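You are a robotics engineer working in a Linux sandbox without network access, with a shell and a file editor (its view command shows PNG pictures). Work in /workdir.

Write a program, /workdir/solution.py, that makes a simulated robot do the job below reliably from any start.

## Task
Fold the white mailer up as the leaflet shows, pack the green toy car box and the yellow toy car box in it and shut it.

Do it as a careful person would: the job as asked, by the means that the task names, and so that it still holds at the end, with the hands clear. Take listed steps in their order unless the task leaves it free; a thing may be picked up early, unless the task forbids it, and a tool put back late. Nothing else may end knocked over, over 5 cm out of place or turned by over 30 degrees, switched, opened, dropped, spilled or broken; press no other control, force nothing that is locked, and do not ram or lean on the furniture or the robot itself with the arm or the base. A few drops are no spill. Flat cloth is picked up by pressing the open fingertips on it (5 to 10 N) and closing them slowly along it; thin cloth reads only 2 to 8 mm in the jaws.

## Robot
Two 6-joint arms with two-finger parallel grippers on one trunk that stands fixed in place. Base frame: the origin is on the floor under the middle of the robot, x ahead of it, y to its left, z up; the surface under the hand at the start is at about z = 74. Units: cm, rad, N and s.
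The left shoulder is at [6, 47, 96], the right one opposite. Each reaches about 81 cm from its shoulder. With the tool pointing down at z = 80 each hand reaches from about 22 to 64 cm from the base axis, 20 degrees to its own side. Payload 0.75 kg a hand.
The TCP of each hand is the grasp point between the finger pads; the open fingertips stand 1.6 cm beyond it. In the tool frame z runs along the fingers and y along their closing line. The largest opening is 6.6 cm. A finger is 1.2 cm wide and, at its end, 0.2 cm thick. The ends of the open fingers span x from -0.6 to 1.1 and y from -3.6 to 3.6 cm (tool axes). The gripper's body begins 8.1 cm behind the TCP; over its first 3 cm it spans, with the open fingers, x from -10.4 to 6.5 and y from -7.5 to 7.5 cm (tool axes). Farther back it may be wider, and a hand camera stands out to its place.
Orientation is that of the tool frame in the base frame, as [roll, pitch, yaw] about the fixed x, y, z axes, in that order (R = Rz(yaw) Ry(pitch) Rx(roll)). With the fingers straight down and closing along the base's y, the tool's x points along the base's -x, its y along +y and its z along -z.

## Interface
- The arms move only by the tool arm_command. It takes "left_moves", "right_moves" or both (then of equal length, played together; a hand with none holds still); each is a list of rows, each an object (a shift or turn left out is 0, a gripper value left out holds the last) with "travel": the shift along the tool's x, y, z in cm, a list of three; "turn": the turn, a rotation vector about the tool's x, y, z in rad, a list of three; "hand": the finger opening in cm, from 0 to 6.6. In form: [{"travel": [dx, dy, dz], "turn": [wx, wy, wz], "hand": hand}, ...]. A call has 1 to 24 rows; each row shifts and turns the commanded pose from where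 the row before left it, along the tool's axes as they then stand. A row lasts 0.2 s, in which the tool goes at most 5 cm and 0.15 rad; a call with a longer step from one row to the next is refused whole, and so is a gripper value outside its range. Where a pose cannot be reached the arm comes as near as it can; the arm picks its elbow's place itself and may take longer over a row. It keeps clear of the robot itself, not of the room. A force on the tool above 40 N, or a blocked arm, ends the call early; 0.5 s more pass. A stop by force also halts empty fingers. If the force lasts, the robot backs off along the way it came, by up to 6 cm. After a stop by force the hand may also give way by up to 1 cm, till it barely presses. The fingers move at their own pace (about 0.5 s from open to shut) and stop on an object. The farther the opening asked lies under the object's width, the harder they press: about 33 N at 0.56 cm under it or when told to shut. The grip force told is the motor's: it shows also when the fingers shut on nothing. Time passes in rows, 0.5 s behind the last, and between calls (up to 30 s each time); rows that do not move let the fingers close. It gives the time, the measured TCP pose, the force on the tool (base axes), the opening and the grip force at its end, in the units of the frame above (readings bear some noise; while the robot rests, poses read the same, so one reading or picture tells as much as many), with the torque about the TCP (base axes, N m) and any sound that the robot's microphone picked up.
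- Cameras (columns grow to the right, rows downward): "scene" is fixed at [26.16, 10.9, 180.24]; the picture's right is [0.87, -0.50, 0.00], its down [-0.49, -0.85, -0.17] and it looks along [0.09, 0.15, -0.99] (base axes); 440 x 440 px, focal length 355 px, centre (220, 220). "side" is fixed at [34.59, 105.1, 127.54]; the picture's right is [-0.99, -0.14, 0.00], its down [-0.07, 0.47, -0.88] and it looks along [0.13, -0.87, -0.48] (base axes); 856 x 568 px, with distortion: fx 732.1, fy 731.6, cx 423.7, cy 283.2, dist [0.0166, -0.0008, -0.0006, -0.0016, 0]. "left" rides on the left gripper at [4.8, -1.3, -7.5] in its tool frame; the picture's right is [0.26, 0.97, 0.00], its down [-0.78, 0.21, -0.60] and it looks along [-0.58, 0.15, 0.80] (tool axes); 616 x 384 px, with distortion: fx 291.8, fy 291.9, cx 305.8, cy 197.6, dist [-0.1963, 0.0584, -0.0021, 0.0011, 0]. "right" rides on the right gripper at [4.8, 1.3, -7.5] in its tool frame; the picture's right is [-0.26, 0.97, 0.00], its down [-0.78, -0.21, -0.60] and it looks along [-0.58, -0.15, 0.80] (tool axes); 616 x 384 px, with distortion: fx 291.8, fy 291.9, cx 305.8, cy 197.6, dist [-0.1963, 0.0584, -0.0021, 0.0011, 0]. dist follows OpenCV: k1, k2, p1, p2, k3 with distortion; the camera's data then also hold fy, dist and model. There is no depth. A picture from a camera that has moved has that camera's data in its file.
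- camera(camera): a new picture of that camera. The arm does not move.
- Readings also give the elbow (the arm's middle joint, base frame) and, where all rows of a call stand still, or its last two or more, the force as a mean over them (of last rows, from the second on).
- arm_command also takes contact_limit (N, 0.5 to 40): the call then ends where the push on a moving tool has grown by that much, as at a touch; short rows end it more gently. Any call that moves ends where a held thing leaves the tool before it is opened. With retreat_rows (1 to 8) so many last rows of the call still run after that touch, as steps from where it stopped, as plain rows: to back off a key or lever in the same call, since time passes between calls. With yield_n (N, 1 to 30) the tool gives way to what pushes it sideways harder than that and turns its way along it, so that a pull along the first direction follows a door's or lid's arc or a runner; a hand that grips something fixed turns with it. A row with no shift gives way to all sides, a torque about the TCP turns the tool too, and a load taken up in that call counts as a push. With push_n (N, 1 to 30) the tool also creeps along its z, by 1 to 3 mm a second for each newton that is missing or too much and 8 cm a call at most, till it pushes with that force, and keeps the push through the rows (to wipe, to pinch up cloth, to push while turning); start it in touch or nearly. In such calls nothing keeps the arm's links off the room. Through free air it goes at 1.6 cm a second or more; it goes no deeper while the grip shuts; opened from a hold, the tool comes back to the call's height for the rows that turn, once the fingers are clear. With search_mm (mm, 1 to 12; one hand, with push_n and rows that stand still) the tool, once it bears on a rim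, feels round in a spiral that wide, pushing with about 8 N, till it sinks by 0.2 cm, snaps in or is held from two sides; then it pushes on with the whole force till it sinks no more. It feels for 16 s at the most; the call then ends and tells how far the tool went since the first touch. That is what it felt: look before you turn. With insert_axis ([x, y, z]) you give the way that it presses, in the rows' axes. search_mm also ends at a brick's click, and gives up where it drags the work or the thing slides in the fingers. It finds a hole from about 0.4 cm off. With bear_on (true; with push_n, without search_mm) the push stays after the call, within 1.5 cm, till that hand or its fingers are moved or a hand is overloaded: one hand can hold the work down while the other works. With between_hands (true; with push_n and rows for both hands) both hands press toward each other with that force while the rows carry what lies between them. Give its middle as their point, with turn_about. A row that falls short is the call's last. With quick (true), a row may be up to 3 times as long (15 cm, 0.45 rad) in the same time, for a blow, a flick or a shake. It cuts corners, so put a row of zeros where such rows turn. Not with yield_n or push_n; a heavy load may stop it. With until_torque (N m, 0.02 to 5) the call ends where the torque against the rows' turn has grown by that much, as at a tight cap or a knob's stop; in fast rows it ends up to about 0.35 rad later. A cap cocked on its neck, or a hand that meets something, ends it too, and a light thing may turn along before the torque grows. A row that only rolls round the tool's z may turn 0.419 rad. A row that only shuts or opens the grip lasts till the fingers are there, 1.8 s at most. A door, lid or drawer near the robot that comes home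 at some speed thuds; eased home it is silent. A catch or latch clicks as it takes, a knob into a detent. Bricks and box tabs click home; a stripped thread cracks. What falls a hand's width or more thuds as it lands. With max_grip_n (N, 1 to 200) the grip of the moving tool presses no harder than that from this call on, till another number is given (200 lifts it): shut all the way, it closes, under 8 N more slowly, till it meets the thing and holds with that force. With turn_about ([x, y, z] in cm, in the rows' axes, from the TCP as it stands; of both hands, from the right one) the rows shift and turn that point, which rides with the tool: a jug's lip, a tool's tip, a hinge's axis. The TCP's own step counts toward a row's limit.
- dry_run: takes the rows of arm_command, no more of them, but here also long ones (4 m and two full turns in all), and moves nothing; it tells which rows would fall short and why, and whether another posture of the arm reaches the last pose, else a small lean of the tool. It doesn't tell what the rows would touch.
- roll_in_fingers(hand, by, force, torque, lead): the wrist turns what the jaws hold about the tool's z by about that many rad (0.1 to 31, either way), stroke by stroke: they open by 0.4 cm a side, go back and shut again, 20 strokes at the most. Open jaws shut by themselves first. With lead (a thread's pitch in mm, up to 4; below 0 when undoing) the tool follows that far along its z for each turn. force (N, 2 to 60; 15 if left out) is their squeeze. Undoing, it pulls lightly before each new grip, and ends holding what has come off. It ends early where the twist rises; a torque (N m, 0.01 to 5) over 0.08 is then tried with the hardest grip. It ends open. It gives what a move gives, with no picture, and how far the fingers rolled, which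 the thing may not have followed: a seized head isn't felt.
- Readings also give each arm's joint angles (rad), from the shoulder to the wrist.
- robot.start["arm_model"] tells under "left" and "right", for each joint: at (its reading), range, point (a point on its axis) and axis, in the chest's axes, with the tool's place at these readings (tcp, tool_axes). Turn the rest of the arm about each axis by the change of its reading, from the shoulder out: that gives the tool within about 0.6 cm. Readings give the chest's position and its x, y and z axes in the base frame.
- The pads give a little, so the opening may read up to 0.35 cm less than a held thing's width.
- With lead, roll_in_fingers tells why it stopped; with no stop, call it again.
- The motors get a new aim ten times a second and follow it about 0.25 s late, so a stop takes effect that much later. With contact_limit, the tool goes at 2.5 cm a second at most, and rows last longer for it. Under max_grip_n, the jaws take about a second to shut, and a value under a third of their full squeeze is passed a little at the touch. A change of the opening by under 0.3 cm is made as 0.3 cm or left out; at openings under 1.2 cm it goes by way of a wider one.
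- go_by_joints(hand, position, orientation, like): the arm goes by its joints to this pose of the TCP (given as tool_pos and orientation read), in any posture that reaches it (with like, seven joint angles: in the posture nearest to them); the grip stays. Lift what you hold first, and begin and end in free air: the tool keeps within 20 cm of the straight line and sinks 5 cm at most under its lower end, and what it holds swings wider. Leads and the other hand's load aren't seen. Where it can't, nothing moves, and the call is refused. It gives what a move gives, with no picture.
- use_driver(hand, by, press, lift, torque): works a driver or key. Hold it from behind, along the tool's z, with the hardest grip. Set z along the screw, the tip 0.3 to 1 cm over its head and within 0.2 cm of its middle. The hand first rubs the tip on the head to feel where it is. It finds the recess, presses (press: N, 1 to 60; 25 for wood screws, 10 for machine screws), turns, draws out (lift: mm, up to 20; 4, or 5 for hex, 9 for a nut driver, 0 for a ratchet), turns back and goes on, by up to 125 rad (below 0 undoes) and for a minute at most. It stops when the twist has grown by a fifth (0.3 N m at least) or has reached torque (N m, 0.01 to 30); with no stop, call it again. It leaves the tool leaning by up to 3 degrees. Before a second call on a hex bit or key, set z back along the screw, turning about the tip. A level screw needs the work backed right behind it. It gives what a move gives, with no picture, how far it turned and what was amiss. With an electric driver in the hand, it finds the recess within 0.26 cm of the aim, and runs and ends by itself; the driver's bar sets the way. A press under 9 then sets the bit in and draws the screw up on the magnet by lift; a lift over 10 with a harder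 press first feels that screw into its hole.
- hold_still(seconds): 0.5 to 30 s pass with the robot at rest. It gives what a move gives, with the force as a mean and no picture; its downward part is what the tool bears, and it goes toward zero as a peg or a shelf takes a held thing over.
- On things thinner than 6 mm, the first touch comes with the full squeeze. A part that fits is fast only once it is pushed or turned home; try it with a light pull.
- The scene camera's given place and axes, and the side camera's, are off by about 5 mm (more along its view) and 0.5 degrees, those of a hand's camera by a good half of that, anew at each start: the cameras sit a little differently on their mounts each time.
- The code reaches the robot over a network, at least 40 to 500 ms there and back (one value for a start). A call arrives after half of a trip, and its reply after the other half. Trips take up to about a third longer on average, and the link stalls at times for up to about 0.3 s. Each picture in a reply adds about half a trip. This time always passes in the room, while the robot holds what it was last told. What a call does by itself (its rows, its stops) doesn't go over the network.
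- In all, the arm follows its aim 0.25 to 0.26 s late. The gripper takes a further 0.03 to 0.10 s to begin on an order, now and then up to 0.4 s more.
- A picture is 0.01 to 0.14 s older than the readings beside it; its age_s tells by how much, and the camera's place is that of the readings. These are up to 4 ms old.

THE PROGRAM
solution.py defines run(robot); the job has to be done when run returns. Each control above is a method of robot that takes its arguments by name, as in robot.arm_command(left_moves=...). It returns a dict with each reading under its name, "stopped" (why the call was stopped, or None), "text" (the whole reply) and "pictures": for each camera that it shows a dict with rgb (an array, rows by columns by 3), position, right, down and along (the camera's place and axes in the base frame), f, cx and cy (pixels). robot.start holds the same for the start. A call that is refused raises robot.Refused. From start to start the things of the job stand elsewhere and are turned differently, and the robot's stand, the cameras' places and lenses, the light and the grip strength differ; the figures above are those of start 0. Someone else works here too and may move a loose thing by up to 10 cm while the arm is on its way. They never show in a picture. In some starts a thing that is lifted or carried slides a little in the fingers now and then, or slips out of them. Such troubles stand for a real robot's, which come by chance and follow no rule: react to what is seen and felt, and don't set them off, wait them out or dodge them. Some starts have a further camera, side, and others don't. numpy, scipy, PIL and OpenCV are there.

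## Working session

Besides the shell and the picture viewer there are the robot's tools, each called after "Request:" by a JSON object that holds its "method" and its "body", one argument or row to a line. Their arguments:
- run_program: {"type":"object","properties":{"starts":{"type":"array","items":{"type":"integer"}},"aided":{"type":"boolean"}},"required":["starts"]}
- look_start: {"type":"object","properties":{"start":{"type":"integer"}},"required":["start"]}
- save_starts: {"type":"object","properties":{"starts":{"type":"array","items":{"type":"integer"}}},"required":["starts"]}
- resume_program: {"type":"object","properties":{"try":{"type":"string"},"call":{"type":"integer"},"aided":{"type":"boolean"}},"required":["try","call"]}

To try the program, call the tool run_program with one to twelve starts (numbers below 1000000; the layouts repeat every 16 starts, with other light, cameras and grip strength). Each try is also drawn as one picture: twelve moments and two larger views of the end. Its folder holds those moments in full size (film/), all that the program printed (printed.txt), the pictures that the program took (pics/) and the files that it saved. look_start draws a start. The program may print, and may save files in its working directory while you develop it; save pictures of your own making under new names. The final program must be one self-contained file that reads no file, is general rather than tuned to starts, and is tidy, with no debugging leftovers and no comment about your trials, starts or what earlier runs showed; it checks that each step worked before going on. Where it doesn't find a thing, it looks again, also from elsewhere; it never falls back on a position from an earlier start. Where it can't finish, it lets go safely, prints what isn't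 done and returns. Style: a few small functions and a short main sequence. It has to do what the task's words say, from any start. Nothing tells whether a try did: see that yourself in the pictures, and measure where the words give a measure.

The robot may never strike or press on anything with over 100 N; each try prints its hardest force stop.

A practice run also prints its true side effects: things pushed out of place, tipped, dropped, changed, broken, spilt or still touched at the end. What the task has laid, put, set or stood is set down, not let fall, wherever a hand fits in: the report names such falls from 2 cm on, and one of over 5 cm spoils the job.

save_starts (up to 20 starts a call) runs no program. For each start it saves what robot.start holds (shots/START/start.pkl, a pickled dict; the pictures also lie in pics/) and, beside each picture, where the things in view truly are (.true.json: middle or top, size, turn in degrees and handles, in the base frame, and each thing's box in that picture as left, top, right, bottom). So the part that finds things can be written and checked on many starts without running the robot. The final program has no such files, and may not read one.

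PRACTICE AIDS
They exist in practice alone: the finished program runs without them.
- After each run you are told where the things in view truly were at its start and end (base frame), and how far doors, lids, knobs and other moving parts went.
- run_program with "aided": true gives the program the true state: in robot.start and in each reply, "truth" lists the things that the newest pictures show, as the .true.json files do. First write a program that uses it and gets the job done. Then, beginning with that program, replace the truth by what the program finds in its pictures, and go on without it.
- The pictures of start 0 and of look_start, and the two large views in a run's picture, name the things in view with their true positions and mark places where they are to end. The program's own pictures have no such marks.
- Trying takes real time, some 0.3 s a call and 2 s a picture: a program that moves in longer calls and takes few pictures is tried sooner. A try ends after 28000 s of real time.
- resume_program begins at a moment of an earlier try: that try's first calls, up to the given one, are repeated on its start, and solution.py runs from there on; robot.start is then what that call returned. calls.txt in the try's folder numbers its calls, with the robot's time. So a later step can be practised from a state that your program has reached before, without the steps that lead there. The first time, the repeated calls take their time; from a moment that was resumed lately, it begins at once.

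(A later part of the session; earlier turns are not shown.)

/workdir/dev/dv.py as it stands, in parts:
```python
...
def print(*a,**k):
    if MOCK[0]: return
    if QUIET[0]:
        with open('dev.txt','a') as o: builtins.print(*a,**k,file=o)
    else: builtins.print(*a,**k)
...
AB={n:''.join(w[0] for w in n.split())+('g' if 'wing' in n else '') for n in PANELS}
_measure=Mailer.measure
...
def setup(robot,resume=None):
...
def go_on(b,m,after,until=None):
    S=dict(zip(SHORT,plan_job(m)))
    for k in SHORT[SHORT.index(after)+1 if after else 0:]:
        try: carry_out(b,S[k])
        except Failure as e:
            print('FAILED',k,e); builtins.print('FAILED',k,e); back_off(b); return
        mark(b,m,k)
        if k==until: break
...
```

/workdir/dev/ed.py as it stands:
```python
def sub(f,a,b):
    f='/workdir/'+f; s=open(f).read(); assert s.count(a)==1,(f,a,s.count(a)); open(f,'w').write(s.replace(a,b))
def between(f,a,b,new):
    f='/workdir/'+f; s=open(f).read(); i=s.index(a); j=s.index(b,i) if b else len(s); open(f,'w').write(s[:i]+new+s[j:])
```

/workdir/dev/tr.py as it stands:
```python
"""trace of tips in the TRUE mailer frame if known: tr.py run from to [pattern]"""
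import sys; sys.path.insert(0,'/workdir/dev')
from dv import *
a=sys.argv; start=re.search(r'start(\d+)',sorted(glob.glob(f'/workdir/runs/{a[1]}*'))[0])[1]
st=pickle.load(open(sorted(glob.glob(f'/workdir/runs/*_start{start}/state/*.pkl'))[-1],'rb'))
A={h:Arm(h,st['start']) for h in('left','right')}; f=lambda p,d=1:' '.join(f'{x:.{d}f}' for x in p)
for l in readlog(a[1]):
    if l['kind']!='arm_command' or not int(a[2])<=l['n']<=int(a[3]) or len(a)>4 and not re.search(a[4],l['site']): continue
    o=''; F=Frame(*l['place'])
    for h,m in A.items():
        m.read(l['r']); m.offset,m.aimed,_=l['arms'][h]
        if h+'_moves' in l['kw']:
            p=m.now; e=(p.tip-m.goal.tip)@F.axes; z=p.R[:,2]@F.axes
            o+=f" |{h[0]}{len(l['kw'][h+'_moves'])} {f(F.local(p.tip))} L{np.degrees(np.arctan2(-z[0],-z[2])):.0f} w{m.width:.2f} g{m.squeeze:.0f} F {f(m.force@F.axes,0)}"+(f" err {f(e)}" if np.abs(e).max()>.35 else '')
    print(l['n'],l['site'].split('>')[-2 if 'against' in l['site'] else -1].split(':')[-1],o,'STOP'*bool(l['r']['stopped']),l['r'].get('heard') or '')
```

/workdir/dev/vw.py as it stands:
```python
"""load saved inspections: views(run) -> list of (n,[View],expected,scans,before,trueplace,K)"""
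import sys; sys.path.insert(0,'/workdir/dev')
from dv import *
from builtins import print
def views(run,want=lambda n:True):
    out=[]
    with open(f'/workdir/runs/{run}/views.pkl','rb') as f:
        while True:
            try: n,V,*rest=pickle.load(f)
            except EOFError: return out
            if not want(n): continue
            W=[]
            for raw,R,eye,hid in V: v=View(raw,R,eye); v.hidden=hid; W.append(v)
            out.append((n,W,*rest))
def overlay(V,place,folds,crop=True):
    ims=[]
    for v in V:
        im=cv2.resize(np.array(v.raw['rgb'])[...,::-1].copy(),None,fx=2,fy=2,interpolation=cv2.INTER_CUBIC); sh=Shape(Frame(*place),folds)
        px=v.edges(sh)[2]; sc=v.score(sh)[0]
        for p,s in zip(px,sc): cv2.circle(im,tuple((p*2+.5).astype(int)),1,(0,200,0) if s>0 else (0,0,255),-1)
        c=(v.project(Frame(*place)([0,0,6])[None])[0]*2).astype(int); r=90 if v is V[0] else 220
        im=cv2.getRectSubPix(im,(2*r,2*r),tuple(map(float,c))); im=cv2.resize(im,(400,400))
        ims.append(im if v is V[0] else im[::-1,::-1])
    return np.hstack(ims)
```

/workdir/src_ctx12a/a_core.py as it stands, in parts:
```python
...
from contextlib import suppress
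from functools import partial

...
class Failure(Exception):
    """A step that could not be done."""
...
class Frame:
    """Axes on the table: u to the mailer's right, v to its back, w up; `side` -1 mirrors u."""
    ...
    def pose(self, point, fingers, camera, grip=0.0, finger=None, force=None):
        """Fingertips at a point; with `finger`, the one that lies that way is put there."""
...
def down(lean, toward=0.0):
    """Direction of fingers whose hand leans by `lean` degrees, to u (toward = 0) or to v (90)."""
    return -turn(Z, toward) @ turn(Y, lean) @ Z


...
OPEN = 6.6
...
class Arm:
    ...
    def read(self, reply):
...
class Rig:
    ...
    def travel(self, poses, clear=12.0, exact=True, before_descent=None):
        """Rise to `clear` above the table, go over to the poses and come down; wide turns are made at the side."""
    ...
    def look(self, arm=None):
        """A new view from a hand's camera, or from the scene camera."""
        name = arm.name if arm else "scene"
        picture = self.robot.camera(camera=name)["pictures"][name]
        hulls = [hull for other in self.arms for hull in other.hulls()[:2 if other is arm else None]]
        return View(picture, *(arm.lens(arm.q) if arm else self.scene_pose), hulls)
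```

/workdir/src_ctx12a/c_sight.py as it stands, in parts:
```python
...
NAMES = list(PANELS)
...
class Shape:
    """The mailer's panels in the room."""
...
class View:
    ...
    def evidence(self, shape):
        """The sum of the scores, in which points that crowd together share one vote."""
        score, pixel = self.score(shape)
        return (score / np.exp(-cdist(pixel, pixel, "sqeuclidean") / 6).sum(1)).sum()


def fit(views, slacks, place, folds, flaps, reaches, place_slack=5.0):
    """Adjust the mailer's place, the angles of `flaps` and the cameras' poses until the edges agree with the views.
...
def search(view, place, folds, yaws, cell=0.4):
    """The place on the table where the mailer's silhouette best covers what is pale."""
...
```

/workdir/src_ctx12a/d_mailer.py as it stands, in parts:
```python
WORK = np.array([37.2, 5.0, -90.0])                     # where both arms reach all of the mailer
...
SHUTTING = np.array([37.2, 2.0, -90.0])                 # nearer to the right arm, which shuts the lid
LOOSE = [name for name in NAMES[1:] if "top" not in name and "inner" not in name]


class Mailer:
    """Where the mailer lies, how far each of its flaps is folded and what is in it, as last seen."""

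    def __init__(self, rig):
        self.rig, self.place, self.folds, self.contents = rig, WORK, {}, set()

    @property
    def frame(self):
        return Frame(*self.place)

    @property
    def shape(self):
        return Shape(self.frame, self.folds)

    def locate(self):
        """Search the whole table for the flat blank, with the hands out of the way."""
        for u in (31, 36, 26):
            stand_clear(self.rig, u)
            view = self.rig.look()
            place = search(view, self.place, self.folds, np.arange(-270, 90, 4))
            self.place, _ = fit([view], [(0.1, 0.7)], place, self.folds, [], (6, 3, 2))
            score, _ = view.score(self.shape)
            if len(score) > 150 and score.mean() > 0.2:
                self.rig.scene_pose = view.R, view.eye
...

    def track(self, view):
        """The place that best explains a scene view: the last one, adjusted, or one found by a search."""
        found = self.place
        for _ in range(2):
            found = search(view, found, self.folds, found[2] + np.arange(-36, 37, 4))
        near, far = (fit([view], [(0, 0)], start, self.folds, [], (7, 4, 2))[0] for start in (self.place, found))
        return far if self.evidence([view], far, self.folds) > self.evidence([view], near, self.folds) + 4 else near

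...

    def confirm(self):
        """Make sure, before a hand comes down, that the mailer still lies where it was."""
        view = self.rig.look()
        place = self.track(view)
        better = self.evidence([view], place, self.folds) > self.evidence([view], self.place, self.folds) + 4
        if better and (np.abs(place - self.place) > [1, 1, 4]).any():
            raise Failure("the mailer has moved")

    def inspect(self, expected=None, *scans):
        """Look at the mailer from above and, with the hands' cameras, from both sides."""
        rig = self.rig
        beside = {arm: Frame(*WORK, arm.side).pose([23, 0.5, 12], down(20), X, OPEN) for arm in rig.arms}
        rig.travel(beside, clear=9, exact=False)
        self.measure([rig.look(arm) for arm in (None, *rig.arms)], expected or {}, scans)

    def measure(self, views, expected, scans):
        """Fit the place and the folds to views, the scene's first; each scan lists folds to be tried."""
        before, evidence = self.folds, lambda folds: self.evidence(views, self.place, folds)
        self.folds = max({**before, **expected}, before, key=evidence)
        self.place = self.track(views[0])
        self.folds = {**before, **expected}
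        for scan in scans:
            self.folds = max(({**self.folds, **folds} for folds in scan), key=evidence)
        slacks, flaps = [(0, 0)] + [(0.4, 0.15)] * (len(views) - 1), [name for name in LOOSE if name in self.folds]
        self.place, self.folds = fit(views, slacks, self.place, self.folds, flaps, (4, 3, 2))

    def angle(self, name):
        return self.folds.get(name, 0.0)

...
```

```bash
cd /workdir && cat > /tmp/a.py <<'E'
import sys; sys.path.insert(0,'/workdir/dev')
from vw import *
import dv
rows=[]
for n,V,exp,scans,(pl,fo),tp,K in views('067_start41',lambda n:n in(464,616)):
    m=Mailer(None); m.place,m.folds=pl,dict(fo)
    poses=[(v.R,v.eye) for v in V]
    print(n,'before',pl,'true',tp)
    f={**fo,**exp}
    for dx in np.arange(-1.6,0.9,0.2):
        p=tp+[dx,0.45,0.9]
        print(round(dx,1),[round(v.evidence(Shape(Frame(*p),f)),1) for v in V])
    print('track',m.track(V[0]))
    rows.append(overlay(V,tp+[0.2,0.45,0.9],f))
    dv._measure(m,V,exp,scans); print(m.place,[round(v.evidence(m.shape),1) for v in V])
    rows.append(overlay(V,m.place,m.folds))
cv2.imwrite('/workdir/view/a.png',np.vstack(rows))
E
python /tmp/a.py
```

```text
464 before [ 37.2   5.  -90. ] true [ 38.4   4.4 -91. ]
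-1.6 [np.float64(26.1), np.float64(6.7), np.float64(3.6)]
-1.4 [np.float64(34.5), np.float64(5.7), np.float64(5.8)]
-1.2 [np.float64(40.1), np.float64(9.6), np.float64(11.9)]
-1.0 [np.float64(44.7), np.float64(14.7), np.float64(16.6)]
-0.8 [np.float64(49.6), np.float64(22.9), np.float64(21.2)]
-0.6 [np.float64(55.5), np.float64(37.2), np.float64(33.3)]
-0.4 [np.float64(60.6), np.float64(53.2), np.float64(50.2)]
-0.2 [np.float64(60.5), np.float64(55.5), np.float64(51.8)]
-0.0 [np.float64(56.3), np.float64(57.0), np.float64(44.1)]
0.2 [np.float64(47.2), np.float64(67.9), np.float64(52.3)]
0.4 [np.float64(40.1), np.float64(68.2), np.float64(56.3)]
0.6 [np.float64(35.6), np.float64(57.6), np.float64(44.0)]
0.8 [np.float64(29.5), np.float64(36.5), np.float64(29.3)]
track [ 37.8    4.89 -88.88]
[ 37.6    4.84 -90.15] [np.float64(47.9), np.float64(45.7), np.float64(46.9)]
616 before [ 36.6   2.  -90. ] true [ 37.6   1.9 -90. ]
-1.6 [np.float64(36.0), np.float64(2.4), np.float64(13.5)]
-1.4 [np.float64(38.0), np.float64(6.5), np.float64(19.3)]
-1.2 [np.float64(38.7), np.float64(10.5), np.float64(28.0)]
-1.0 [np.float64(40.4), np.float64(23.4), np.float64(29.5)]
-0.8 [np.float64(41.9), np.float64(28.9), np.float64(40.8)]
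-0.6 [np.float64(44.0), np.float64(42.2), np.float64(48.7)]
-0.4 [np.float64(46.6), np.float64(47.3), np.float64(50.0)]
-0.2 [np.float64(49.0), np.float64(44.0), np.float64(43.0)]
-0.0 [np.float64(43.5), np.float64(42.8), np.float64(37.4)]
0.2 [np.float64(39.7), np.float64(39.9), np.float64(30.1)]
0.4 [np.float64(36.9), np.float64(36.3), np.float64(18.6)]
0.6 [np.float64(35.0), np.float64(17.7), np.float64(7.3)]
0.8 [np.float64(32.7), np.float64(4.5), np.float64(3.1)]
track [ 36.43   2.35 -88.99]
[ 36.27   2.35 -89.54] [np.float64(40.9), np.float64(50.7), np.float64(45.3)]
```

View /workdir/view/a.png

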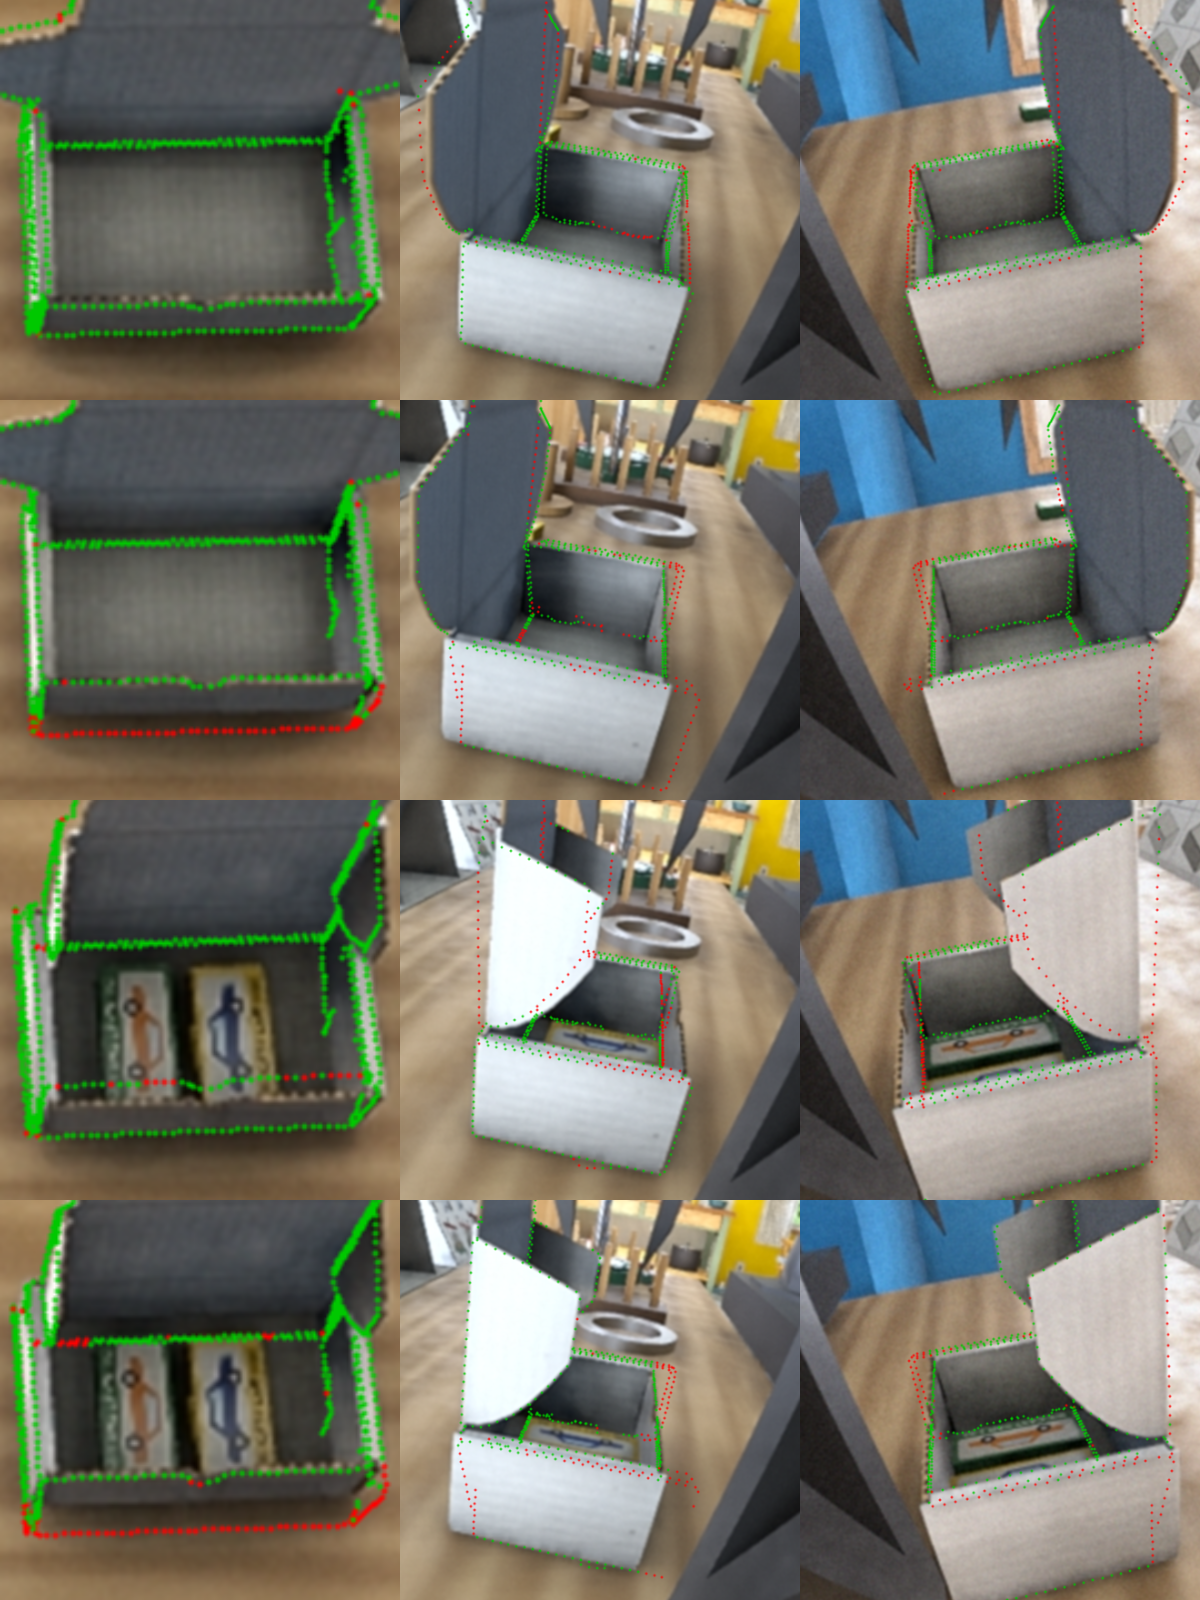

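```bash
cd /workdir && cp -r src src_ctx13a && cat dev/ed.py && grep -n "evidence\|\.track(\|\.inspect(" src/*.py | grep -v "^src/c_"
```

```text
def sub(f,a,b):
    f='/workdir/'+f; s=open(f).read(); assert s.count(a)==1,(f,a,s.count(a)); open(f,'w').write(s.replace(a,b))
def between(f,a,b,new):
    f='/workdir/'+f; s=open(f).read(); i=s.index(a); j=s.index(b,i) if b else len(s); open(f,'w').write(s[:i]+new+s[j:])
src/d_mailer.py:42:        return far if self.evidence([view], far, self.folds) > self.evidence([view], near, self.folds) + 4 else near
src/d_mailer.py:45:    def evidence(views, place, folds):
src/d_mailer.py:46:        return sum(view.evidence(Shape(Frame(*place), folds)) for view in views)
src/d_mailer.py:51:        place = self.track(view)
src/d_mailer.py:52:        better = self.evidence([view], place, self.folds) > self.evidence([view], self.place, self.folds) + 4
src/d_mailer.py:65:        before, evidence = self.folds, lambda folds: self.evidence(views, self.place, folds)
src/d_mailer.py:66:        self.folds = max({**before, **expected}, before, key=evidence)
src/d_mailer.py:67:        self.place = self.track(views[0])
src/d_mailer.py:70:            self.folds = max(({**self.folds, **folds} for folds in scan), key=evidence)
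src/h_main.py:29:        mailer.inspect({}, *WALLS if mailer.angle("back wall") >= 50 else ())
src/h_main.py:73:        mailer.inspect({f"{end} wall": 82}, sweep(f"{end} wall", 0, 105, 3), *scans)
src/h_main.py:91:        mailer.inspect(dict.fromkeys(ears, 93), *WALLS, *(sweep(name, -35, 115, 5) for name in ears))
src/h_main.py:114:        mailer.inspect(raised, side_shapes(arm, [0], [0]) + side_shapes(arm, range(4, 37, 2), range(10, 27, 4)), *WALLS)
src/h_main.py:134:        mailer.inspect(locked, [locked] + side_shapes(arm, range(15, 76, 10), range(20, 121, 20)), *WALLS)
src/h_main.py:153:        mailer.inspect()
src/h_main.py:168:        mailer.inspect({name: 90}, sweep("lid", -12, 12, 3), sweep(name, 0, 120, 4))
src/h_main.py:187:        mailer.inspect({"lid": 90, "tuck": 90}, sweep("lid", -6, 93, 3), sweep("tuck", 0, 110, 5))
```

```bash
cd /workdir && cat src/f_pack.py
```

```text
# ---------------------------------------------------------------- the toy car boxes

CAR_GRIP, CAR_HOLD = 8.0, 0.6                           # squeeze, and the fingertips' height over its bottom
PACKING_LEAN = 18                                       # keeps the hand clear of the upright lid
LOOKOUTS = (50, [-Y]), (50, [-X]), (33, [-X]), (24, [X])


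class Grasp(namedtuple("Grasp", "x y heading lean")):
    """Jaws across a toy car box: the hand's camera is toward `heading`, and the hand leans away from it."""

    def pose(self, height, grip=None):
        return Frame(self.x, self.y, self.heading).pose(height * Z, down(self.lean, 180), X, grip)

    def twist(self, arm):
        """The heading from 0 to 360 degrees, counted from where the wrist's range ends."""
        x, y = np.array(self[:2]) - (arm.mirror @ SHOULDER)[:2]
        return (self.heading - np.degrees(np.arctan2(y, x))) % 360

    def twisted(self, arm, twist):
        return self._replace(heading=self.heading + twist - self.twist(arm))


def choose_grasp(arm, place):
    """A way to take a toy car box that the arm reaches: if it can be, the one in which it is packed; or None."""
    easy = lambda q: within_reach(q, 0.12) and q[2] > 0.5 and q[4] > 0.2
    for lean in (PACKING_LEAN, -18, 34, -34):
        grasps = [Grasp(*place[:2], place[2] + angle, lean) for angle in (0, 180)]
        for grasp in sorted(grasps, key=lambda grasp: -arm.side * grasp.twist(arm)):
            poses = [grasp.pose(height) for height in (CAR_HOLD, 3.5, 9)]
            if all(easy(arm.joints_for(pose, POSTURE)) and clear_of_platform(pose) for pose in poses):
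                return grasp
    return None


def draw_nearer(rig, arm, place):
    """Slide a toy car box toward the middle of the arm's reach, with shut fingers resting on it."""
    x, y = place[:2] - (arm.mirror @ SHOULDER)[:2]
    frame, lean = Frame(*place[:2], np.degrees(np.arctan2(y, x))), ramp(np.hypot(x, y), [40, 62], [0, 35])
    top, shift = frame.pose(CAR[2] * Z, down(lean, 180), -X), 8 * unit((arm.home - frame.origin) * [1, 1, 0])
    rig.travel({arm: top._replace(tip=top.tip + Z)}, clear=8)
    way = [(0, -6 * Z), (shift, shift / 4 - 6 * Z), (shift, None), (shift + 7 * Z, None)]
    rig.move({arm: [top._replace(tip=top.tip + step, force=force) for step, force in way]}, speed=4)


def spot_car(rig, colour):
    """Look for a toy car box from above, then with the hands' cameras from several places."""
    for lookout in (None, *LOOKOUTS):
        if lookout:
            rig.travel({arm: Pose(arm.home + 10 * Z, arm.goal.R) for arm in rig.arms})
            stand_clear(rig, *lookout)
        for arm in (None, *rig.arms):
            place = find_car(rig.look(arm), colour)
            if place is not None:
                return place
    raise Failure(f"the {colour} toy car box was not found")


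def nearer_arm(rig, place):
    return rig.left if place[1] > WORK[1] else rig.right


def holds_car(arm):
    return abs(arm.width - CAR[1] + 0.1) < 0.45 and arm.squeeze > 2


def pick_car(rig, arm, colour, place):
    """Take a toy car box, looking at it again just before the fingers go down; gives the grasp."""
    for clear in (9, 3.5, 3.5, 3.5, 3.5):
        grasp = choose_grasp(arm, place)
        if grasp is None:
            draw_nearer(rig, arm, place)
            break
        rig.travel({arm: grasp.pose(3.5, OPEN)}, clear)
        place = find_car(rig.look(arm), colour)
        if place is None:
            break
        askew = (place[2] - grasp.heading + 90) % 180 - 90
        if np.linalg.norm(place[:2] - grasp[:2]) > 0.8 or abs(askew) > 5:
            continue
        grasp = Grasp(*place[:2], grasp.heading + askew, grasp.lean)
        rig.move({arm: [grasp.pose(2.5), grasp.pose(CAR_HOLD)]}, speed=5)
        rig.settle({arm: grasp.pose(CAR_HOLD)}, 0.2)
        rig.grip(arm, 0, CAR_GRIP)
        if holds_car(arm):
            return grasp
        let_go_of_car(rig, arm)
    raise Failure(f"the {colour} toy car box was not picked up")


def let_go_of_car(rig, arm, opening=OPEN):
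    rig.grip(arm, opening)
    rig.move({arm: Pose(arm.goal.tip + 3 * Z, arm.goal.R)}, speed=6)


def carry(rig, arm, way, speed):
    rig.move({arm: way}, speed, go_on=lambda: holds_car(arm))
    if not holds_car(arm):
        raise Failure("the toy car box slipped out of the fingers")


def carry_low(rig, arm, start, end):
    """Carry a toy car box level and just off the table, making a wide turn in free room beside the mailer."""
    first, last = start.twist(arm), end.twist(arm)
    via = Grasp(38.5, WORK[1] - 29 * arm.side, 0, start.lean)
    stages = [start, via.twisted(arm, first), via.twisted(arm, last), end] if abs(last - first) > 50 else [start, end]
    carry(rig, arm, start.pose(2.5), 5)
    carry(rig, arm, [Grasp(*row[:2], 0, start.lean).twisted(arm, row[2]).pose(2.5) for a, b in zip(stages, stages[1:])
                     for row in np.linspace([*a[:2], a.twist(arm)], [*b[:2], b.twist(arm)], 4)[1:]], 10)


def set_down(rig, arm, grasp, floor, opening=OPEN):
    rig.move({arm: grasp.pose(floor + CAR_HOLD + 1)}, speed=5)
    rig.move({arm: grasp.pose(floor + CAR_HOLD - 0.1)._replace(force=-Z)}, speed=2)
    let_go_of_car(rig, arm, opening)


def put_aside(rig, arm, grasp):
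    """Lay the held toy car box where it is out of the way and easy to take again."""
    aside = Grasp(51, WORK[1] - 30 * arm.side, 180 * (grasp.lean < 0) - 10 * arm.side, grasp.lean)
    carry_low(rig, arm, grasp, aside)
    set_down(rig, arm, aside, 0)
    rig.move({arm: aside.pose(16)})


def packing_grasp(mailer, arm, u, v):
    return Grasp(*mailer.frame.seen_by(arm)([u, v, 0])[:2], mailer.place[2] + 90, PACKING_LEAN)


def look_inside(mailer, arm):
    """Note which toy car boxes show on the mailer's floor."""
    rig, at = mailer.rig, partial(packing_grasp, mailer, arm)
    rig.move({arm: at(0, 0).pose(9, OPEN)}, speed=10)
    view = rig.look(arm)
    mailer.contents |= {colour for colour in COLOURS if paint_inside(view, colour, mailer.frame) > 3}
    rig.move({arm: at(17, -2).pose(12)}, speed=10)


def pack_car(mailer, colour):
    """Lay a toy car box in its own half of the mailer, allowing for where it sits in the fingers."""
    rig, place = mailer.rig, spot_car(mailer.rig, colour)
    arm = nearer_arm(rig, place)
    at, half = partial(packing_grasp, mailer, arm), arm.side * (-1 if colour == "green" else 1)
    over = [at(u, v).pose(8.5) for u, v in ((15, -1), (6, -0.3), (2.55 * half, 0.3))]
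    grasp = pick_car(rig, arm, colour, place)
    if grasp.lean != PACKING_LEAN:
        return put_aside(rig, arm, grasp)
    carry_low(rig, arm, grasp, at(18, -2))
    mailer.confirm()
    carry(rig, arm, over, 10)
    rig.settle({arm: over[-1]})
    seen = find_car(rig.look(arm), colour, arm.now.tip[2] - TABLE - CAR_HOLD)
    ahead = np.inf if seen is None else (np.r_[seen[:2], 0] - arm.now.tip) @ mailer.frame.axes[:, 1]
    if abs(ahead) > 1.5:
        carry(rig, arm, over[1::-1] + [at(24, -2).pose(8.5)], 10)
        return set_down(rig, arm, at(24, -2), 0)
    set_down(rig, arm, at(2.55 * half, 0.45 - ahead), CARD, 4.7)
    rig.move({arm: at(2.55 * half, 0).pose(9, 5)}, speed=10)
    look_inside(mailer, arm)
```

```bash
cd /workdir && python - <<'E'
import sys; sys.path.insert(0,'dev')
from ed import *
between('src/d_mailer.py','    def track(self, view):','    def angle(self','''    def confirm(self):
        """Make sure, before a hand comes down, that the mailer still lies where it was."""
        view = self.rig.look()
        place = track(view, self.place, self.folds)
        better = evidence([view], place, self.folds) > evidence([view], self.place, self.folds) + 4
        if better and (np.abs(place - self.place) > [1, 1, 4]).any():
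            raise Failure("the mailer has moved")

    def inspect(self, expected=None, *scans):
        """Look at the mailer from above and, with the hands' cameras, from both sides."""
        rig = self.rig
        beside = {arm: Frame(*WORK, arm.side).pose([23, 0.5, 12], down(20), X, OPEN) for arm in rig.arms}
        rig.travel(beside, clear=9, exact=False)
        self.measure([rig.look(arm) for arm in (None, *rig.arms)], expected or {}, scans)

    def measure(self, views, expected, scans):
        """From above, a shift of the mailer looks much like a lean of its lid, so the fit begins at several places."""
        hoped = {**self.folds, **expected}
        guesses = [(track(views[0], self.place, folds), folds) for folds in (hoped, self.folds)]
        place, _ = max(guesses, key=lambda guess: evidence(views, *guess))
        back = Frame(*place).axes[:, 1]
        fits = [explain(views, place + shift * back, hoped, scans) for shift in (0, -0.8, 0.8)]
        _, self.place, self.folds = max(fits, key=lambda result: result[0])

''')
sub('src/d_mailer.py','''LOOSE = [name for name in NAMES[1:] if "top" not in name and "inner" not in name]

''','''LOOSE = [name for name in NAMES[1:] if "top" not in name and "inner" not in name]


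def evidence(views, place, folds):
    return sum(view.evidence(Shape(Frame(*place), folds)) for view in views)


def track(view, place, folds):
    """The place that best explains a scene view: the last one, adjusted, or one found by a search."""
    found = place
    for _ in range(2):
        found = search(view, found, folds, found[2] + np.arange(-36, 37, 4))
    near, far = (fit([view], [(0, 0)], start, folds, [], (7, 4, 2))[0] for start in (place, found))
    return far if evidence([view], far, folds) > evidence([view], near, folds) + 4 else near


def explain(views, place, folds, scans):
    """Fit a guess to views, the scene's first; each scan lists folds to be tried. Gives evidence, place and folds."""
    views = [copy(view) for view in views]
    for scan in scans:
        folds = max(({**folds, **tried} for tried in scan), key=partial(evidence, views, place))
    slacks, flaps = [(0, 0)] + [(0.4, 0.15)] * (len(views) - 1), [name for name in LOOSE if name in folds]
    place, folds = fit(views, slacks, place, folds, flaps, (4, 3, 2))
    return evidence(views, place, folds), place, folds

''')
sub('src/a_core.py','from functools import partial','from copy import copy\nfrom functools import partial')
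E
cat > /tmp/scans.py <<'E'
lambda kind,exp,scans: (({**exp,"front wall":90,"back wall":89} if kind in('lwg','rwg','l') or (kind=='-' and not scans) else exp),scans)
E
cat > /tmp/a.py <<'E'
import sys; sys.path.insert(0,'/workdir/dev')
from vw import *
import dv,time
F=eval(open('/tmp/scans.py').read())
for run,ns in(('067_start41',range(460,800)),('064_start13',(608,))):
  for n,V,exp,scans,(pl,fo),tp,K in views(run,lambda n:n in ns):
    exp,scans=F(AB[next(iter(exp))] if exp else '-',exp,scans)
    m=Mailer(None); m.place,m.folds=pl,dict(fo); t=time.time()
    dv._measure(m,V,exp,scans); print(n,m.place-tp,{k:(round(m.angle(k)),round(K.get(k,-99))) for k in('front wall','back wall','lid','tuck')},round(time.time()-t,1))
E
OMP_NUM_THREADS=1 python /tmp/a.py
```

```text
464 [0.3  0.43 0.45] {'front wall': (91, 91), 'back wall': (89, 90), 'lid': (2, -1), 'tuck': (0, -1)} 8.2
511 [0.36 0.37 0.83] {'front wall': (91, 91), 'back wall': (88, 90), 'lid': (13, -1), 'tuck': (0, -1)} 2.4
555 [0.35 0.37 0.7 ] {'front wall': (91, 90), 'back wall': (88, 90), 'lid': (13, -1), 'tuck': (0, -1)} 2.3
586 [0.37 0.44 0.35] {'front wall': (90, 90), 'back wall': (89, 90), 'lid': (2, -1), 'tuck': (0, -1)} 5.5
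616 [0.32 0.43 0.62] {'front wall': (91, 90), 'back wall': (89, 91), 'lid': (2, -1), 'tuck': (0, -1)} 5.4
659 [0.46 0.34 0.83] {'front wall': (92, 90), 'back wall': (89, 89), 'lid': (1, -1), 'tuck': (74, 74)} 5.7
687 [1.71 0.72 0.73] {'front wall': (81, 90), 'back wall': (101, 89), 'lid': (-12, -2), 'tuck': (63, 63)} 6.0
716 [0.46 0.41 1.19] {'front wall': (92, 90), 'back wall': (89, 89), 'lid': (-2, -2), 'tuck': (69, 66)} 6.1
746 [0.33 0.48 0.7 ] {'front wall': (91, 90), 'back wall': (90, 90), 'lid': (-2, -2), 'tuck': (70, 69)} 6.2
608 [0.39 0.13 0.01] {'front wall': (90, 89), 'back wall': (90, 90), 'lid': (1, -1), 'tuck': (0, 0)} 5.4
```

```bash
cd /workdir && (SCANS=/tmp/scans.py timeout 2400 python dev/bench.py 067,064 > /tmp/bench1.txt 2>&1 &); python dev/tr.py 067_start41 617 660 | cut -c1-210; cat dev/pic.py; cat dev/shutreach.py
```

```text
618 31  |l3 -25.0 0.0 13.7 L-20 w6.58 g0 F 1 5 -2  
619 31  |l24 -24.7 -0.7 12.8 L-39 w0.00 g26 F -0 -5 -0  
620 31  |l9 -24.6 0.1 13.8 L-51 w0.00 g26 F -1 -5 1  
621 31  |l20 -13.3 10.4 7.6 L-51 w0.00 g25 F -3 -7 2 err -0.3 0.4 -0.4  
623 31  |l1 -12.9 10.0 5.9 L-51 w0.00 g26 F -3 -6 2  
624 32  |l10 -0.2 6.7 4.8 L-51 w0.00 g26 F -6 -7 3  
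625 33  |l1 0.1 6.1 4.5 L-51 w0.00 g26 F 6 10 -4  
626 33  |l1 0.0 5.9 4.5 L-51 w0.00 g26 F 6 9 -5  
627 51  |r2 20.4 1.6 16.8 L20 w6.61 g0 F 0 0 -4  
628 51  |r4 19.7 -0.4 13.7 L20 w6.61 g0 F -0 1 2 err 0.4 -0.0 -0.3  
629 51  |r24 18.6 -4.8 12.4 L53 w3.99 g0 F 1 1 2  
630 51  |r13 19.2 -0.6 14.1 L73 w3.99 g0 F -1 1 2  
631 51  |r11 12.0 5.3 19.8 L72 w3.99 g0 F 3 -5 0  
632 51  |r1 12.0 5.4 19.6 L72 w3.99 g0 F 1 -1 1  
633 52  |r7 5.6 5.4 19.6 L72 w1.50 g0 F 1 -3 0  
634 53  |r1 5.6 5.4 19.6 L72 w0.17 g33 F 2 -3 2  
635 54  |l22 -0.4 6.3 4.6 L-51 w0.00 g26 F 3 9 0 err -0.4 0.3 0.0 |r22 5.2 -0.4 15.0 L98 w0.21 g33 F 4 -9 7 err -0.4 -0.8 0.0  
636 57  |l10 -0.1 5.8 4.6 L-51 w0.00 g26 F 6 9 -4 |r10 5.6 1.3 18.0 L83 w0.17 g33 F -1 -2 -1  
637 58  |r1 5.6 1.4 18.2 L83 w2.48 g0 F 1 -2 -5 err -0.0 0.1 0.4  
638 59  |r3 13.3 1.4 17.9 L83 w2.48 g0 F -2 3 -5  
639 85  |r9 19.1 -0.4 14.0 L83 w2.48 g0 F -1 2 3  
640 85  |r24 18.6 -2.1 13.4 L51 w6.61 g0 F 0 -1 -3  
641 85  |r4 19.4 -0.3 14.0 L45 w6.61 g0 F 1 -0 -2  
642 85  |r14 12.7 5.9 20.2 L45 w6.61 g0 F 4 -5 0  
643 85  |r1 12.5 5.7 20.1 L45 w6.61 g0 F 3 -5 -2  
644 86  |r4 0.4 5.3 20.3 L45 w6.61 g0 F 5 -6 1 err -0.1 -0.4 0.2  
645 90  |l16 -0.1 5.6 4.7 L-52 w0.00 g26 F 3 6 -3 err -0.1 -0.4 0.1 |r16 0.4 -0.1 10.6 L7 w3.92 g6 F -2 4 13 err -0.1 1.8 1.4  
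646 91  |l4 -0.1 5.5 4.6 L-51 w0.00 g25 F 3 7 -3 err -0.1 -0.5 -0.0 |r4 0.6 -0.4 9.6 L6 w4.30 g7 F 1 4 15 err 0.1 2.3 1.9  
647 92  |l9 -0.1 5.5 4.5 L-51 w0.00 g26 F 2 4 -3 err -0.1 -0.5 -0.1 |r9 0.4 -2.5 8.4 L6 w5.11 g4 F 3 -1 13 err -0.1 1.2 1.3  
648 93  |r2 0.4 -2.3 8.4 L6 w5.11 g3 F -4 4 21 err -0.1 1.4 1.3  
649 94  |r7 0.7 -2.3 10.2 L8 w5.04 g1 F -10 7 -2 err 0.2 0.4 0.1  
650 95  |r15 15.5 -3.5 18.5 L45 w6.61 g0 F -4 5 -1  
651 39  |l7 -14.8 10.8 6.1 L-51 w0.00 g26 F 3 9 -5  
652 60  |l1 -14.8 10.7 9.1 L-51 w0.00 g26 F 3 8 -4  
653 60  |l19 -24.2 -0.6 14.1 L-51 w0.00 g26 F 1 5 -3 err 0.4 -0.6 0.1  
654 60  |l24 -24.8 -1.5 13.0 L-25 w6.54 g0 F 1 5 -2 err 0.1 -0.7 -0.0  
655 60  |l9 -24.7 -0.7 13.9 L-20 w6.54 g0 F 1 5 -1 err -0.0 -0.6 -0.1  
656 60  |l14 -25.4 1.1 12.0 L-20 w6.54 g0 F -2 -4 1 err 0.2 -0.5 0.0 |r14 20.2 1.4 11.9 L20 w6.61 g0 F 4 -4 0  
660 31  |l3 -25.7 3.1 13.8 L-20 w6.54 g0 F 2 6 -2  
import sys; sys.path.insert(0,'/workdir/dev')
from dv import *
from builtins import print
_L={}
def log(run):
    if run not in _L: _L[run]=readlog(run)
    return _L[run]
def picfile(run,n):
    k=sum(1 for l in log(run) if l['kind']=='camera' and l['n']<=n)
    fs=[f for f in sorted(glob.glob(f'/workdir/runs/{run}/pics/*.png'),key=lambda f:int(f.split('/')[-1].split('_')[0])) if '/000_' not in f]
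    return fs[k-1]
def rebuild(run,n):
    """the view of call n with the rig as it was"""
    l=next(l for l in log(run) if l['n']==n); states=[pickle.load(open(f,'rb')) for f in glob.glob(f'/workdir/runs/{run}/state/*.pkl')]
    st=max((s for s in states if s['n']<=n),key=lambda s:s['n'])
    f=picfile(run,n); pic=json.load(open(f[:-4]+'.json')); pic['rgb']=cv2.imread(f)[...,::-1]
    class R: start=st['start']; camera=lambda s,camera:{'pictures':{camera:pic}}
    b=Rig(R()); b.scene_pose=st['mailer'][2]
    last=max((x for x in log(run) if x['n']<=n and x['kind']!='camera'),key=lambda x:x['n'])
    for a in b.arms: a.__dict__.update(st[a.name]); a.read(last['r'])
    arm={'left':b.left,'right':b.right}.get(l['kw']['camera'])
    return b.look(arm),l,b,arm
if __name__=='__main__':
    ims=[]
    for a in sys.argv[1:]:
        run,n=a.split(':'); f=picfile(run,int(n)); im=cv2.imread(f)
        if 'scene' not in f: im=im[::-1,::-1]
        im=cv2.resize(im,(int(im.shape[1]*384/im.shape[0]),384)); im=cv2.copyMakeBorder(im,0,0,0,616-im.shape[1],0)
        cv2.putText(im,a,(3,14),0,0.5,(0,255,255),1); ims.append(im)
    while len(ims)%2: ims.append(0*ims[0])
    cv2.imwrite('/workdir/view/a.png',np.vstack([np.hstack(ims[k:k+2]) for k in range(0,len(ims),2)]))
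import sys; sys.path.insert(0,'/workdir/dev')
import mock
from mock import *
R={}
def cmd(s,left_moves=None,right_moves=None,**kw):
    s.n+=1; w=None
    for h,m in(('left',left_moves),('right',right_moves)):
        for row in m or []:
            q=row.get('_q',s.q[h]); s.q[h]=q; s.w[h]=row.get('hand',s.w[h]); mg=np.minimum(q-JOINT_LOW,JOINT_HIGH-q); mg[2]=min(mg[2],q[2]-.4)
            if mg.min()<0.1:
                w=w or '>'.join(f'{f.name}:{f.lineno}' for f in traceback.extract_stack() if re.search(r'src/[d-g]_',f.filename))
                R.setdefault((w,h[0],int(mg.argmin())),{}).setdefault(s.key,[]).append(mg.min())
    return s.reply()
Mock.arm_command=cmd
dv.Mailer.confirm=lambda s:None
offs=[]
for f in sorted(glob.glob('/workdir/runs/0[56]*/state/survey2.pkl'))[-24:]:
    st=pickle.load(open(f,'rb')); offs.append((st['left']['offset'],st['right']['offset']))
for x,y in ((37.2,2),(38.4,2),(39,2),(39.6,2),(38.4,0.5),(38.4,3.5),(39,3.5),(39,0.5),(35.8,2)):
    R.clear(); fails={}
    for k,(ol,orr) in enumerate(offs):
        M=Mock(pickle.load(open('/workdir/shots/14/start.pkl','rb'))); Mock.key=k
        b,m=setup(M); b.left.offset,b.right.offset=ol,orr; m.place=np.array([x,y,-90.]); m.folds={'back wall':88,'front wall':88}
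        try:
            b.travel({arm: Frame(*WORK, arm.side).pose([23, 0.5, 12], down(20), X, OPEN) for arm in b.arms}, clear=9, exact=False)
            stop=Backstop(m,b.left); crease_tuck(b,b.right,stop); shut_lid(b,b.right,stop,3,52)
        except Failure as e: s_=site(traceback.extract_tb(sys.exc_info()[2]))[-40:]; fails[s_]=fails.get(s_,0)+1
    print(x,y,'fails',fails,{k:(len(v),round(min(min(x) for x in v.values()),2)) for k,v in R.items()})
```

```bash
cd /workdir && cat > solution.py <<'E'
import sys; sys.path.insert(0,'/workdir/dev')
from dv import *
def run(robot):
    b,m=setup(robot,('067_start41','rwing'))
    m.inspect({"front wall":90,"back wall":89,"lid":0})
    go_on(b,m,'rwing')
E
```

```text
(no output)
```

Request:
{"method": "resume_program", "body": {
  "try": "067_start41",
  "call": 617,
  "aided": true
}}

```text
start 41: the program ran to its end; ended at 1526 s after 140 calls; force stops 0; side effects: none; picture: runs/068_start41/film.png
truly, at the start (base frame, cm): white mailer middle [36.3, 21.0, 74.1], turned -75.0 degrees; green toy car box middle [50.2, 45.0, 74.9], turned -1.0 degrees; white mailer inside top [36.7, 21.1, 74.3], turned -75.0 degrees; yellow toy car box middle [34.0, -10.2, 74.9], turned -29.0 degrees; white mailer right front ear middle [31.2, 8.3, 74.1], turned to -0.0 degrees (shut 90.0, open 0.0); white mailer right inner wall middle [41.3, 3.1, 74.1], turned to 0.0 degrees (shut 90.0, open 0.0); white mailer right wall top middle [40.4, 6.3, 74.1], turned to 0.0 degrees (shut 90.0, open 0.0); white mailer right outer wall middle [39.5, 9.5, 74.1], turned to -0.0 degrees (shut 90.0, open 0.0); white mailer front wall middle [28.2, 18.7, 74.1], turned to 0.0 degrees (shut 90.0, open 0.0); white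 mailer left inner wall middle [31.4, 38.9, 74.1], turned to 0.0 degrees (shut 90.0, open 0.0); white mailer left back ear middle [41.4, 33.7, 74.1], turned to 0.0 degrees (shut 90.0, open 0.0); white mailer left wall top middle [32.2, 35.7, 74.1], turned to 0.0 degrees (shut 90.0, open 0.0); white mailer left outer wall middle [33.2, 32.5, 74.1], turned to -0.0 degrees (shut 90.0, open 0.0); white mailer left lid wing middle [49.8, 35.0, 74.1], turned to 0.0 degrees (shut 90.0, open 0.0); white mailer right back ear middle [47.2, 12.7, 74.1], turned to 0.0 degrees (shut 90.0, open 0.0); white mailer left front ear middle [25.4, 29.3, 74.1], turned to -0.0 degrees (shut 90.0, open 0.0)
truly, at the end (base frame, cm): white mailer middle [30.7, 2.8, 74.1], turned -99.0 degrees; green toy car box middle [30.5, 6.0, 75.2], turned 171.0 degrees; white mailer inside top [31.1, 2.7, 74.3], turned -99.0 degrees; yellow toy car box middle [29.4, 0.7, 75.2], turned -9.0 degrees; white mailer right wall top middle [29.3, -5.6, 80.2], turned to 91.0 degrees (shut 90.0, open 0.0); white mailer right back ear middle [32.3, -6.1, 77.0], turned to 89.5 degrees (shut 90.0, open 0.0); white mailer right lid wing middle [29.2, -4.8, 78.7], turned to 88.8 degrees (shut 90.0, open 0.0); white mailer left wall top middle [32.1, 11.2, 80.2], turned to 93.8 degrees (shut 90.0, open 0.0); white mailer right outer wall middle [29.3, -5.9, 77.2], turned to 89.6 degrees (shut 90.0, open 0.0); white mailer right inner wall middle [29.4, -5.2, 77.2], turned to 88.3 degrees (shut 90.0, open 0.0); white mailer left lid wing middle [31.8, 10.5, 78.7], turned to 88.8 degrees (shut 90.0, open 0.0); white mailer right front ear middle [26.3, -5.1, 77.1], turned to 89.5 degrees (shut 90.0, open 0.0); white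 mailer left outer wall middle [32.2, 11.5, 77.2], turned to 89.6 degrees (shut 90.0, open 0.0); white mailer left back ear middle [35.0, 10.7, 77.0], turned to 89.5 degrees (shut 90.0, open 0.0); basket hoop middle [33.5, -38.5, 74.8], turned -90.0 degrees; white mailer left inner wall middle [32.1, 10.8, 77.2], turned to 85.5 degrees (shut 90.0, open 0.0)
truly, parts that move: white mailer right front ear turns from 90 (shut) to 0 (open) degrees: -0 at the start, -68.7 to 172 on the way, 89.5 at the end; white mailer right inner wall turns from 90 (shut) to 0 (open) degrees: 0 at the start, 0 to 109.4 on the way, 88.3 at the end; white mailer right wall top turns from 90 (shut) to 0 (open) degrees: 0 at the start, 0 to 92 on the way, 91 at the end; white mailer right outer wall turns from 90 (shut) to 0 (open) degrees: -0 at the start, -0 to 91 on the way, 89.6 at the end; white mailer front wall turns from 90 (shut) to 0 (open) degrees: 0 at the start, 0 to 158.4 on the way, 89.8 at the end; white mailer left inner wall turns from 90 (shut) to 0 (open) degrees: 0 at the start, 0 to 100.7 on the way, 85.5 at the end; white mailer left back ear turns from 90 (shut) to 0 (open) degrees: 0 at the start, -17.1 to 170.4 on the way, 89.5 at the end; white mailer left wall top turns from 90 (shut) to 0 (open) degrees: 0 at the start, 0 to 98.7 on the way, 93.8 at the end
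FAILED shut no success in 4 attempts
```

```bash
cd /workdir && cp solution_065.py solution.py && cat runs/068_start41/dev.txt | cut -c1-200; python dev/tr.py 068_start41 617 670 | cut -c1-200; cat /tmp/bench1.txt; pgrep -f bench.py
```

```text
621 SEEN [ 37.6   1.9 -90. ]  lbe90-5 lwg83 low90 lwt93 liw86 bw91 lfe90 fw90 riw88 rwt91 row90 rbe90+6 rfe90+7 rwg88
663 SEEN [ 37.3   2.  -89. ]  lwg89 l83 t-1+108
693 SEEN [ 35.2   2.2 -92. ]  t-1+88
721 SEEN [ 33.    2.3 -98. ]  t-1+88
753 SEEN [ 30.7   2.8 -99. ]  t-1+111
FAILED shut no success in 4 attempts
753 BACKOFF 
618 71  |l1 -25.6 1.8 11.9 L-20 w6.58 g0 F -1 -2 2 |r1 20.5 1.1 11.8 L20 w6.61 g0 F -4 4 -2  
622 31  |l4 -24.9 -1.8 13.8 L-20 w6.58 g0 F 1 5 -1  
623 31  |l24 -24.7 -2.4 12.9 L-39 w0.00 g26 F -1 -5 1  
624 31  |l9 -24.7 -1.7 14.0 L-51 w0.00 g26 F -0 -5 1  
625 31  |l22 -13.4 10.1 7.6 L-51 w0.00 g26 F -3 -9 2 err -0.4 0.1 -0.4  
627 31  |l1 -12.9 10.2 6.0 L-51 w0.00 g26 F -3 -7 2  
628 32  |l10 0.2 6.4 4.8 L-51 w0.00 g26 F -6 -7 2  
629 33  |l1 0.0 6.0 4.4 L-51 w0.00 g26 F 7 11 -5  
630 33  |l1 0.0 6.0 4.6 L-51 w0.00 g26 F 6 10 -4  
631 51  |r2 20.6 -0.5 17.0 L20 w6.61 g0 F -0 0 -3  
632 51  |r3 19.7 -1.9 14.1 L20 w6.61 g0 F 1 0 3 err 0.4 0.2 0.1  
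633 51  |r24 18.2 -6.2 12.8 L55 w3.99 g0 F -1 1 2  
634 51  |r12 18.9 -2.2 14.4 L73 w3.99 g0 F -0 2 2 err -0.4 -0.1 0.4  
635 51  |r12 12.0 5.4 20.2 L72 w3.99 g0 F 4 -5 1 err -0.0 0.0 0.6  
636 51  |r1 11.9 5.3 19.6 L72 w3.99 g0 F -0 1 1  
637 52  |r7 5.5 5.6 19.6 L72 w1.50 g0 F 2 -5 1  
638 53  |r1 5.5 5.6 19.6 L72 w0.17 g33 F 2 -3 2  
639 54  |l22 -0.3 6.3 4.8 L-52 w0.00 g26 F 4 10 0 |r22 5.1 -0.2 15.0 L99 w0.21 g33 F 4 -7 7 err -0.5 -0.6 0.0  
640 57  |l10 -0.4 6.0 4.9 L-52 w0.00 g26 F 0 1 -4 err -0.4 -0.0 0.3 |r10 5.4 1.3 17.9 L83 w0.17 g32 F -1 -1 0  
641 58  |r1 5.5 1.4 18.0 L83 w2.48 g0 F -1 -1 -4  
642 59  |r3 12.6 1.3 17.8 L83 w2.48 g0 F -3 4 -4 err -0.4 -0.0 -0.1  
643 85  |r9 19.0 -2.2 14.0 L82 w2.48 g0 F -2 2 3  
644 85  |r24 18.5 -3.7 13.5 L51 w6.61 g0 F -0 0 -4  
645 85  |r4 19.3 -2.1 13.9 L45 w6.61 g0 F -1 -1 -4  
646 85  |r16 12.6 6.0 20.0 L45 w6.61 g0 F 3 -5 -0  
647 85  |r1 12.4 5.7 20.4 L45 w6.61 g0 F -1 2 -2  
648 86  |r4 0.5 5.6 20.4 L45 w6.61 g0 F 5 -6 -0  
649 90  |l16 -0.3 5.8 4.7 L-52 w0.00 g26 F 1 1 -3 |r16 0.4 -0.1 11.1 L7 w4.03 g5 F 1 4 14 err -0.1 1.9 2.0  
650 91  |l4 -0.3 5.9 4.7 L-52 w0.00 g26 F 5 10 -4 |r4 0.4 -2.5 7.8 L5 w4.17 g4 F -0 1 6  
651 92  |l9 -0.2 5.9 4.7 L-51 w0.00 g26 F 5 9 -4 |r9 0.4 -3.4 7.7 L5 w5.11 g0 F 10 -7 7 err -0.1 0.3 0.6  
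652 93  |r2 0.3 -3.2 7.7 L5 w5.08 g0 F 9 -7 14 err -0.2 0.5 0.6  
653 94  |r7 0.5 -2.6 10.5 L9 w5.14 g0 F -9 6 -1 err 0.0 0.2 0.4  
654 95  |r15 15.3 -3.4 18.4 L45 w6.54 g0 F -4 6 -1  
655 39  |l7 -15.5 10.9 6.2 L-52 w0.00 g26 F 2 9 -4 err -0.5 -0.1 0.2  
656 71  |l1 -15.5 10.9 9.3 L-52 w0.00 g26 F 2 8 -4 err -0.5 -0.1 0.3  
657 71  |l21 -24.6 -1.9 14.2 L-51 w0.00 g26 F 2 5 -1  
658 71  |l24 -25.1 -2.8 13.0 L-24 w6.61 g0 F 2 6 -1 err -0.2 -0.5 -0.0  
659 71  |l9 -24.9 -2.1 14.0 L-20 w6.61 g0 F 1 5 -2 err -0.3 -0.4 0.0  
660 71  |l13 -25.8 -0.4 12.0 L-20 w6.61 g0 F -1 -5 1 err -0.2 -0.5 0.0 |r13 20.2 -0.4 12.0 L20 w6.54 g0 F 3 -5 -0  
664 31  |l3 -24.7 -1.2 13.9 L-20 w6.61 g0 F 0 2 -3  
665 31  |l24 -24.6 -1.9 13.2 L-40 w0.00 g26 F -2 -5 1  
666 31  |l9 -24.5 -1.1 14.1 L-51 w0.00 g26 F 0 -5 1  
667 31  |l21 -13.2 10.3 7.9 L-51 w0.00 g25 F -3 -8 3  
669 31  |l1 -13.1 10.1 6.0 L-51 w0.00 g26 F -3 -7 3  
670 32  |l10 0.1 6.3 4.4 L-51 w0.00 g26 F -6 -8 2  
067 41 687 l [ 1.4  0.3 -0.1] l-2>-12
067 61 626 rwg [ 0.  -0.  -0.2] rwg87>102
064  3 661 rwg [ 0.  -0.  -0.4] rwg88>103
263 rms [0.11 0.08 0.33] {'fe': 3.5, 'fw': 0.4, 'bw': 0.8, 'be': 1.6, 'iw': 2.9, 'ow': 1.6, 'wt': 2.7, 'wg': 3.6, 'l': 2.6, 't': 2.2} t 6.9
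```

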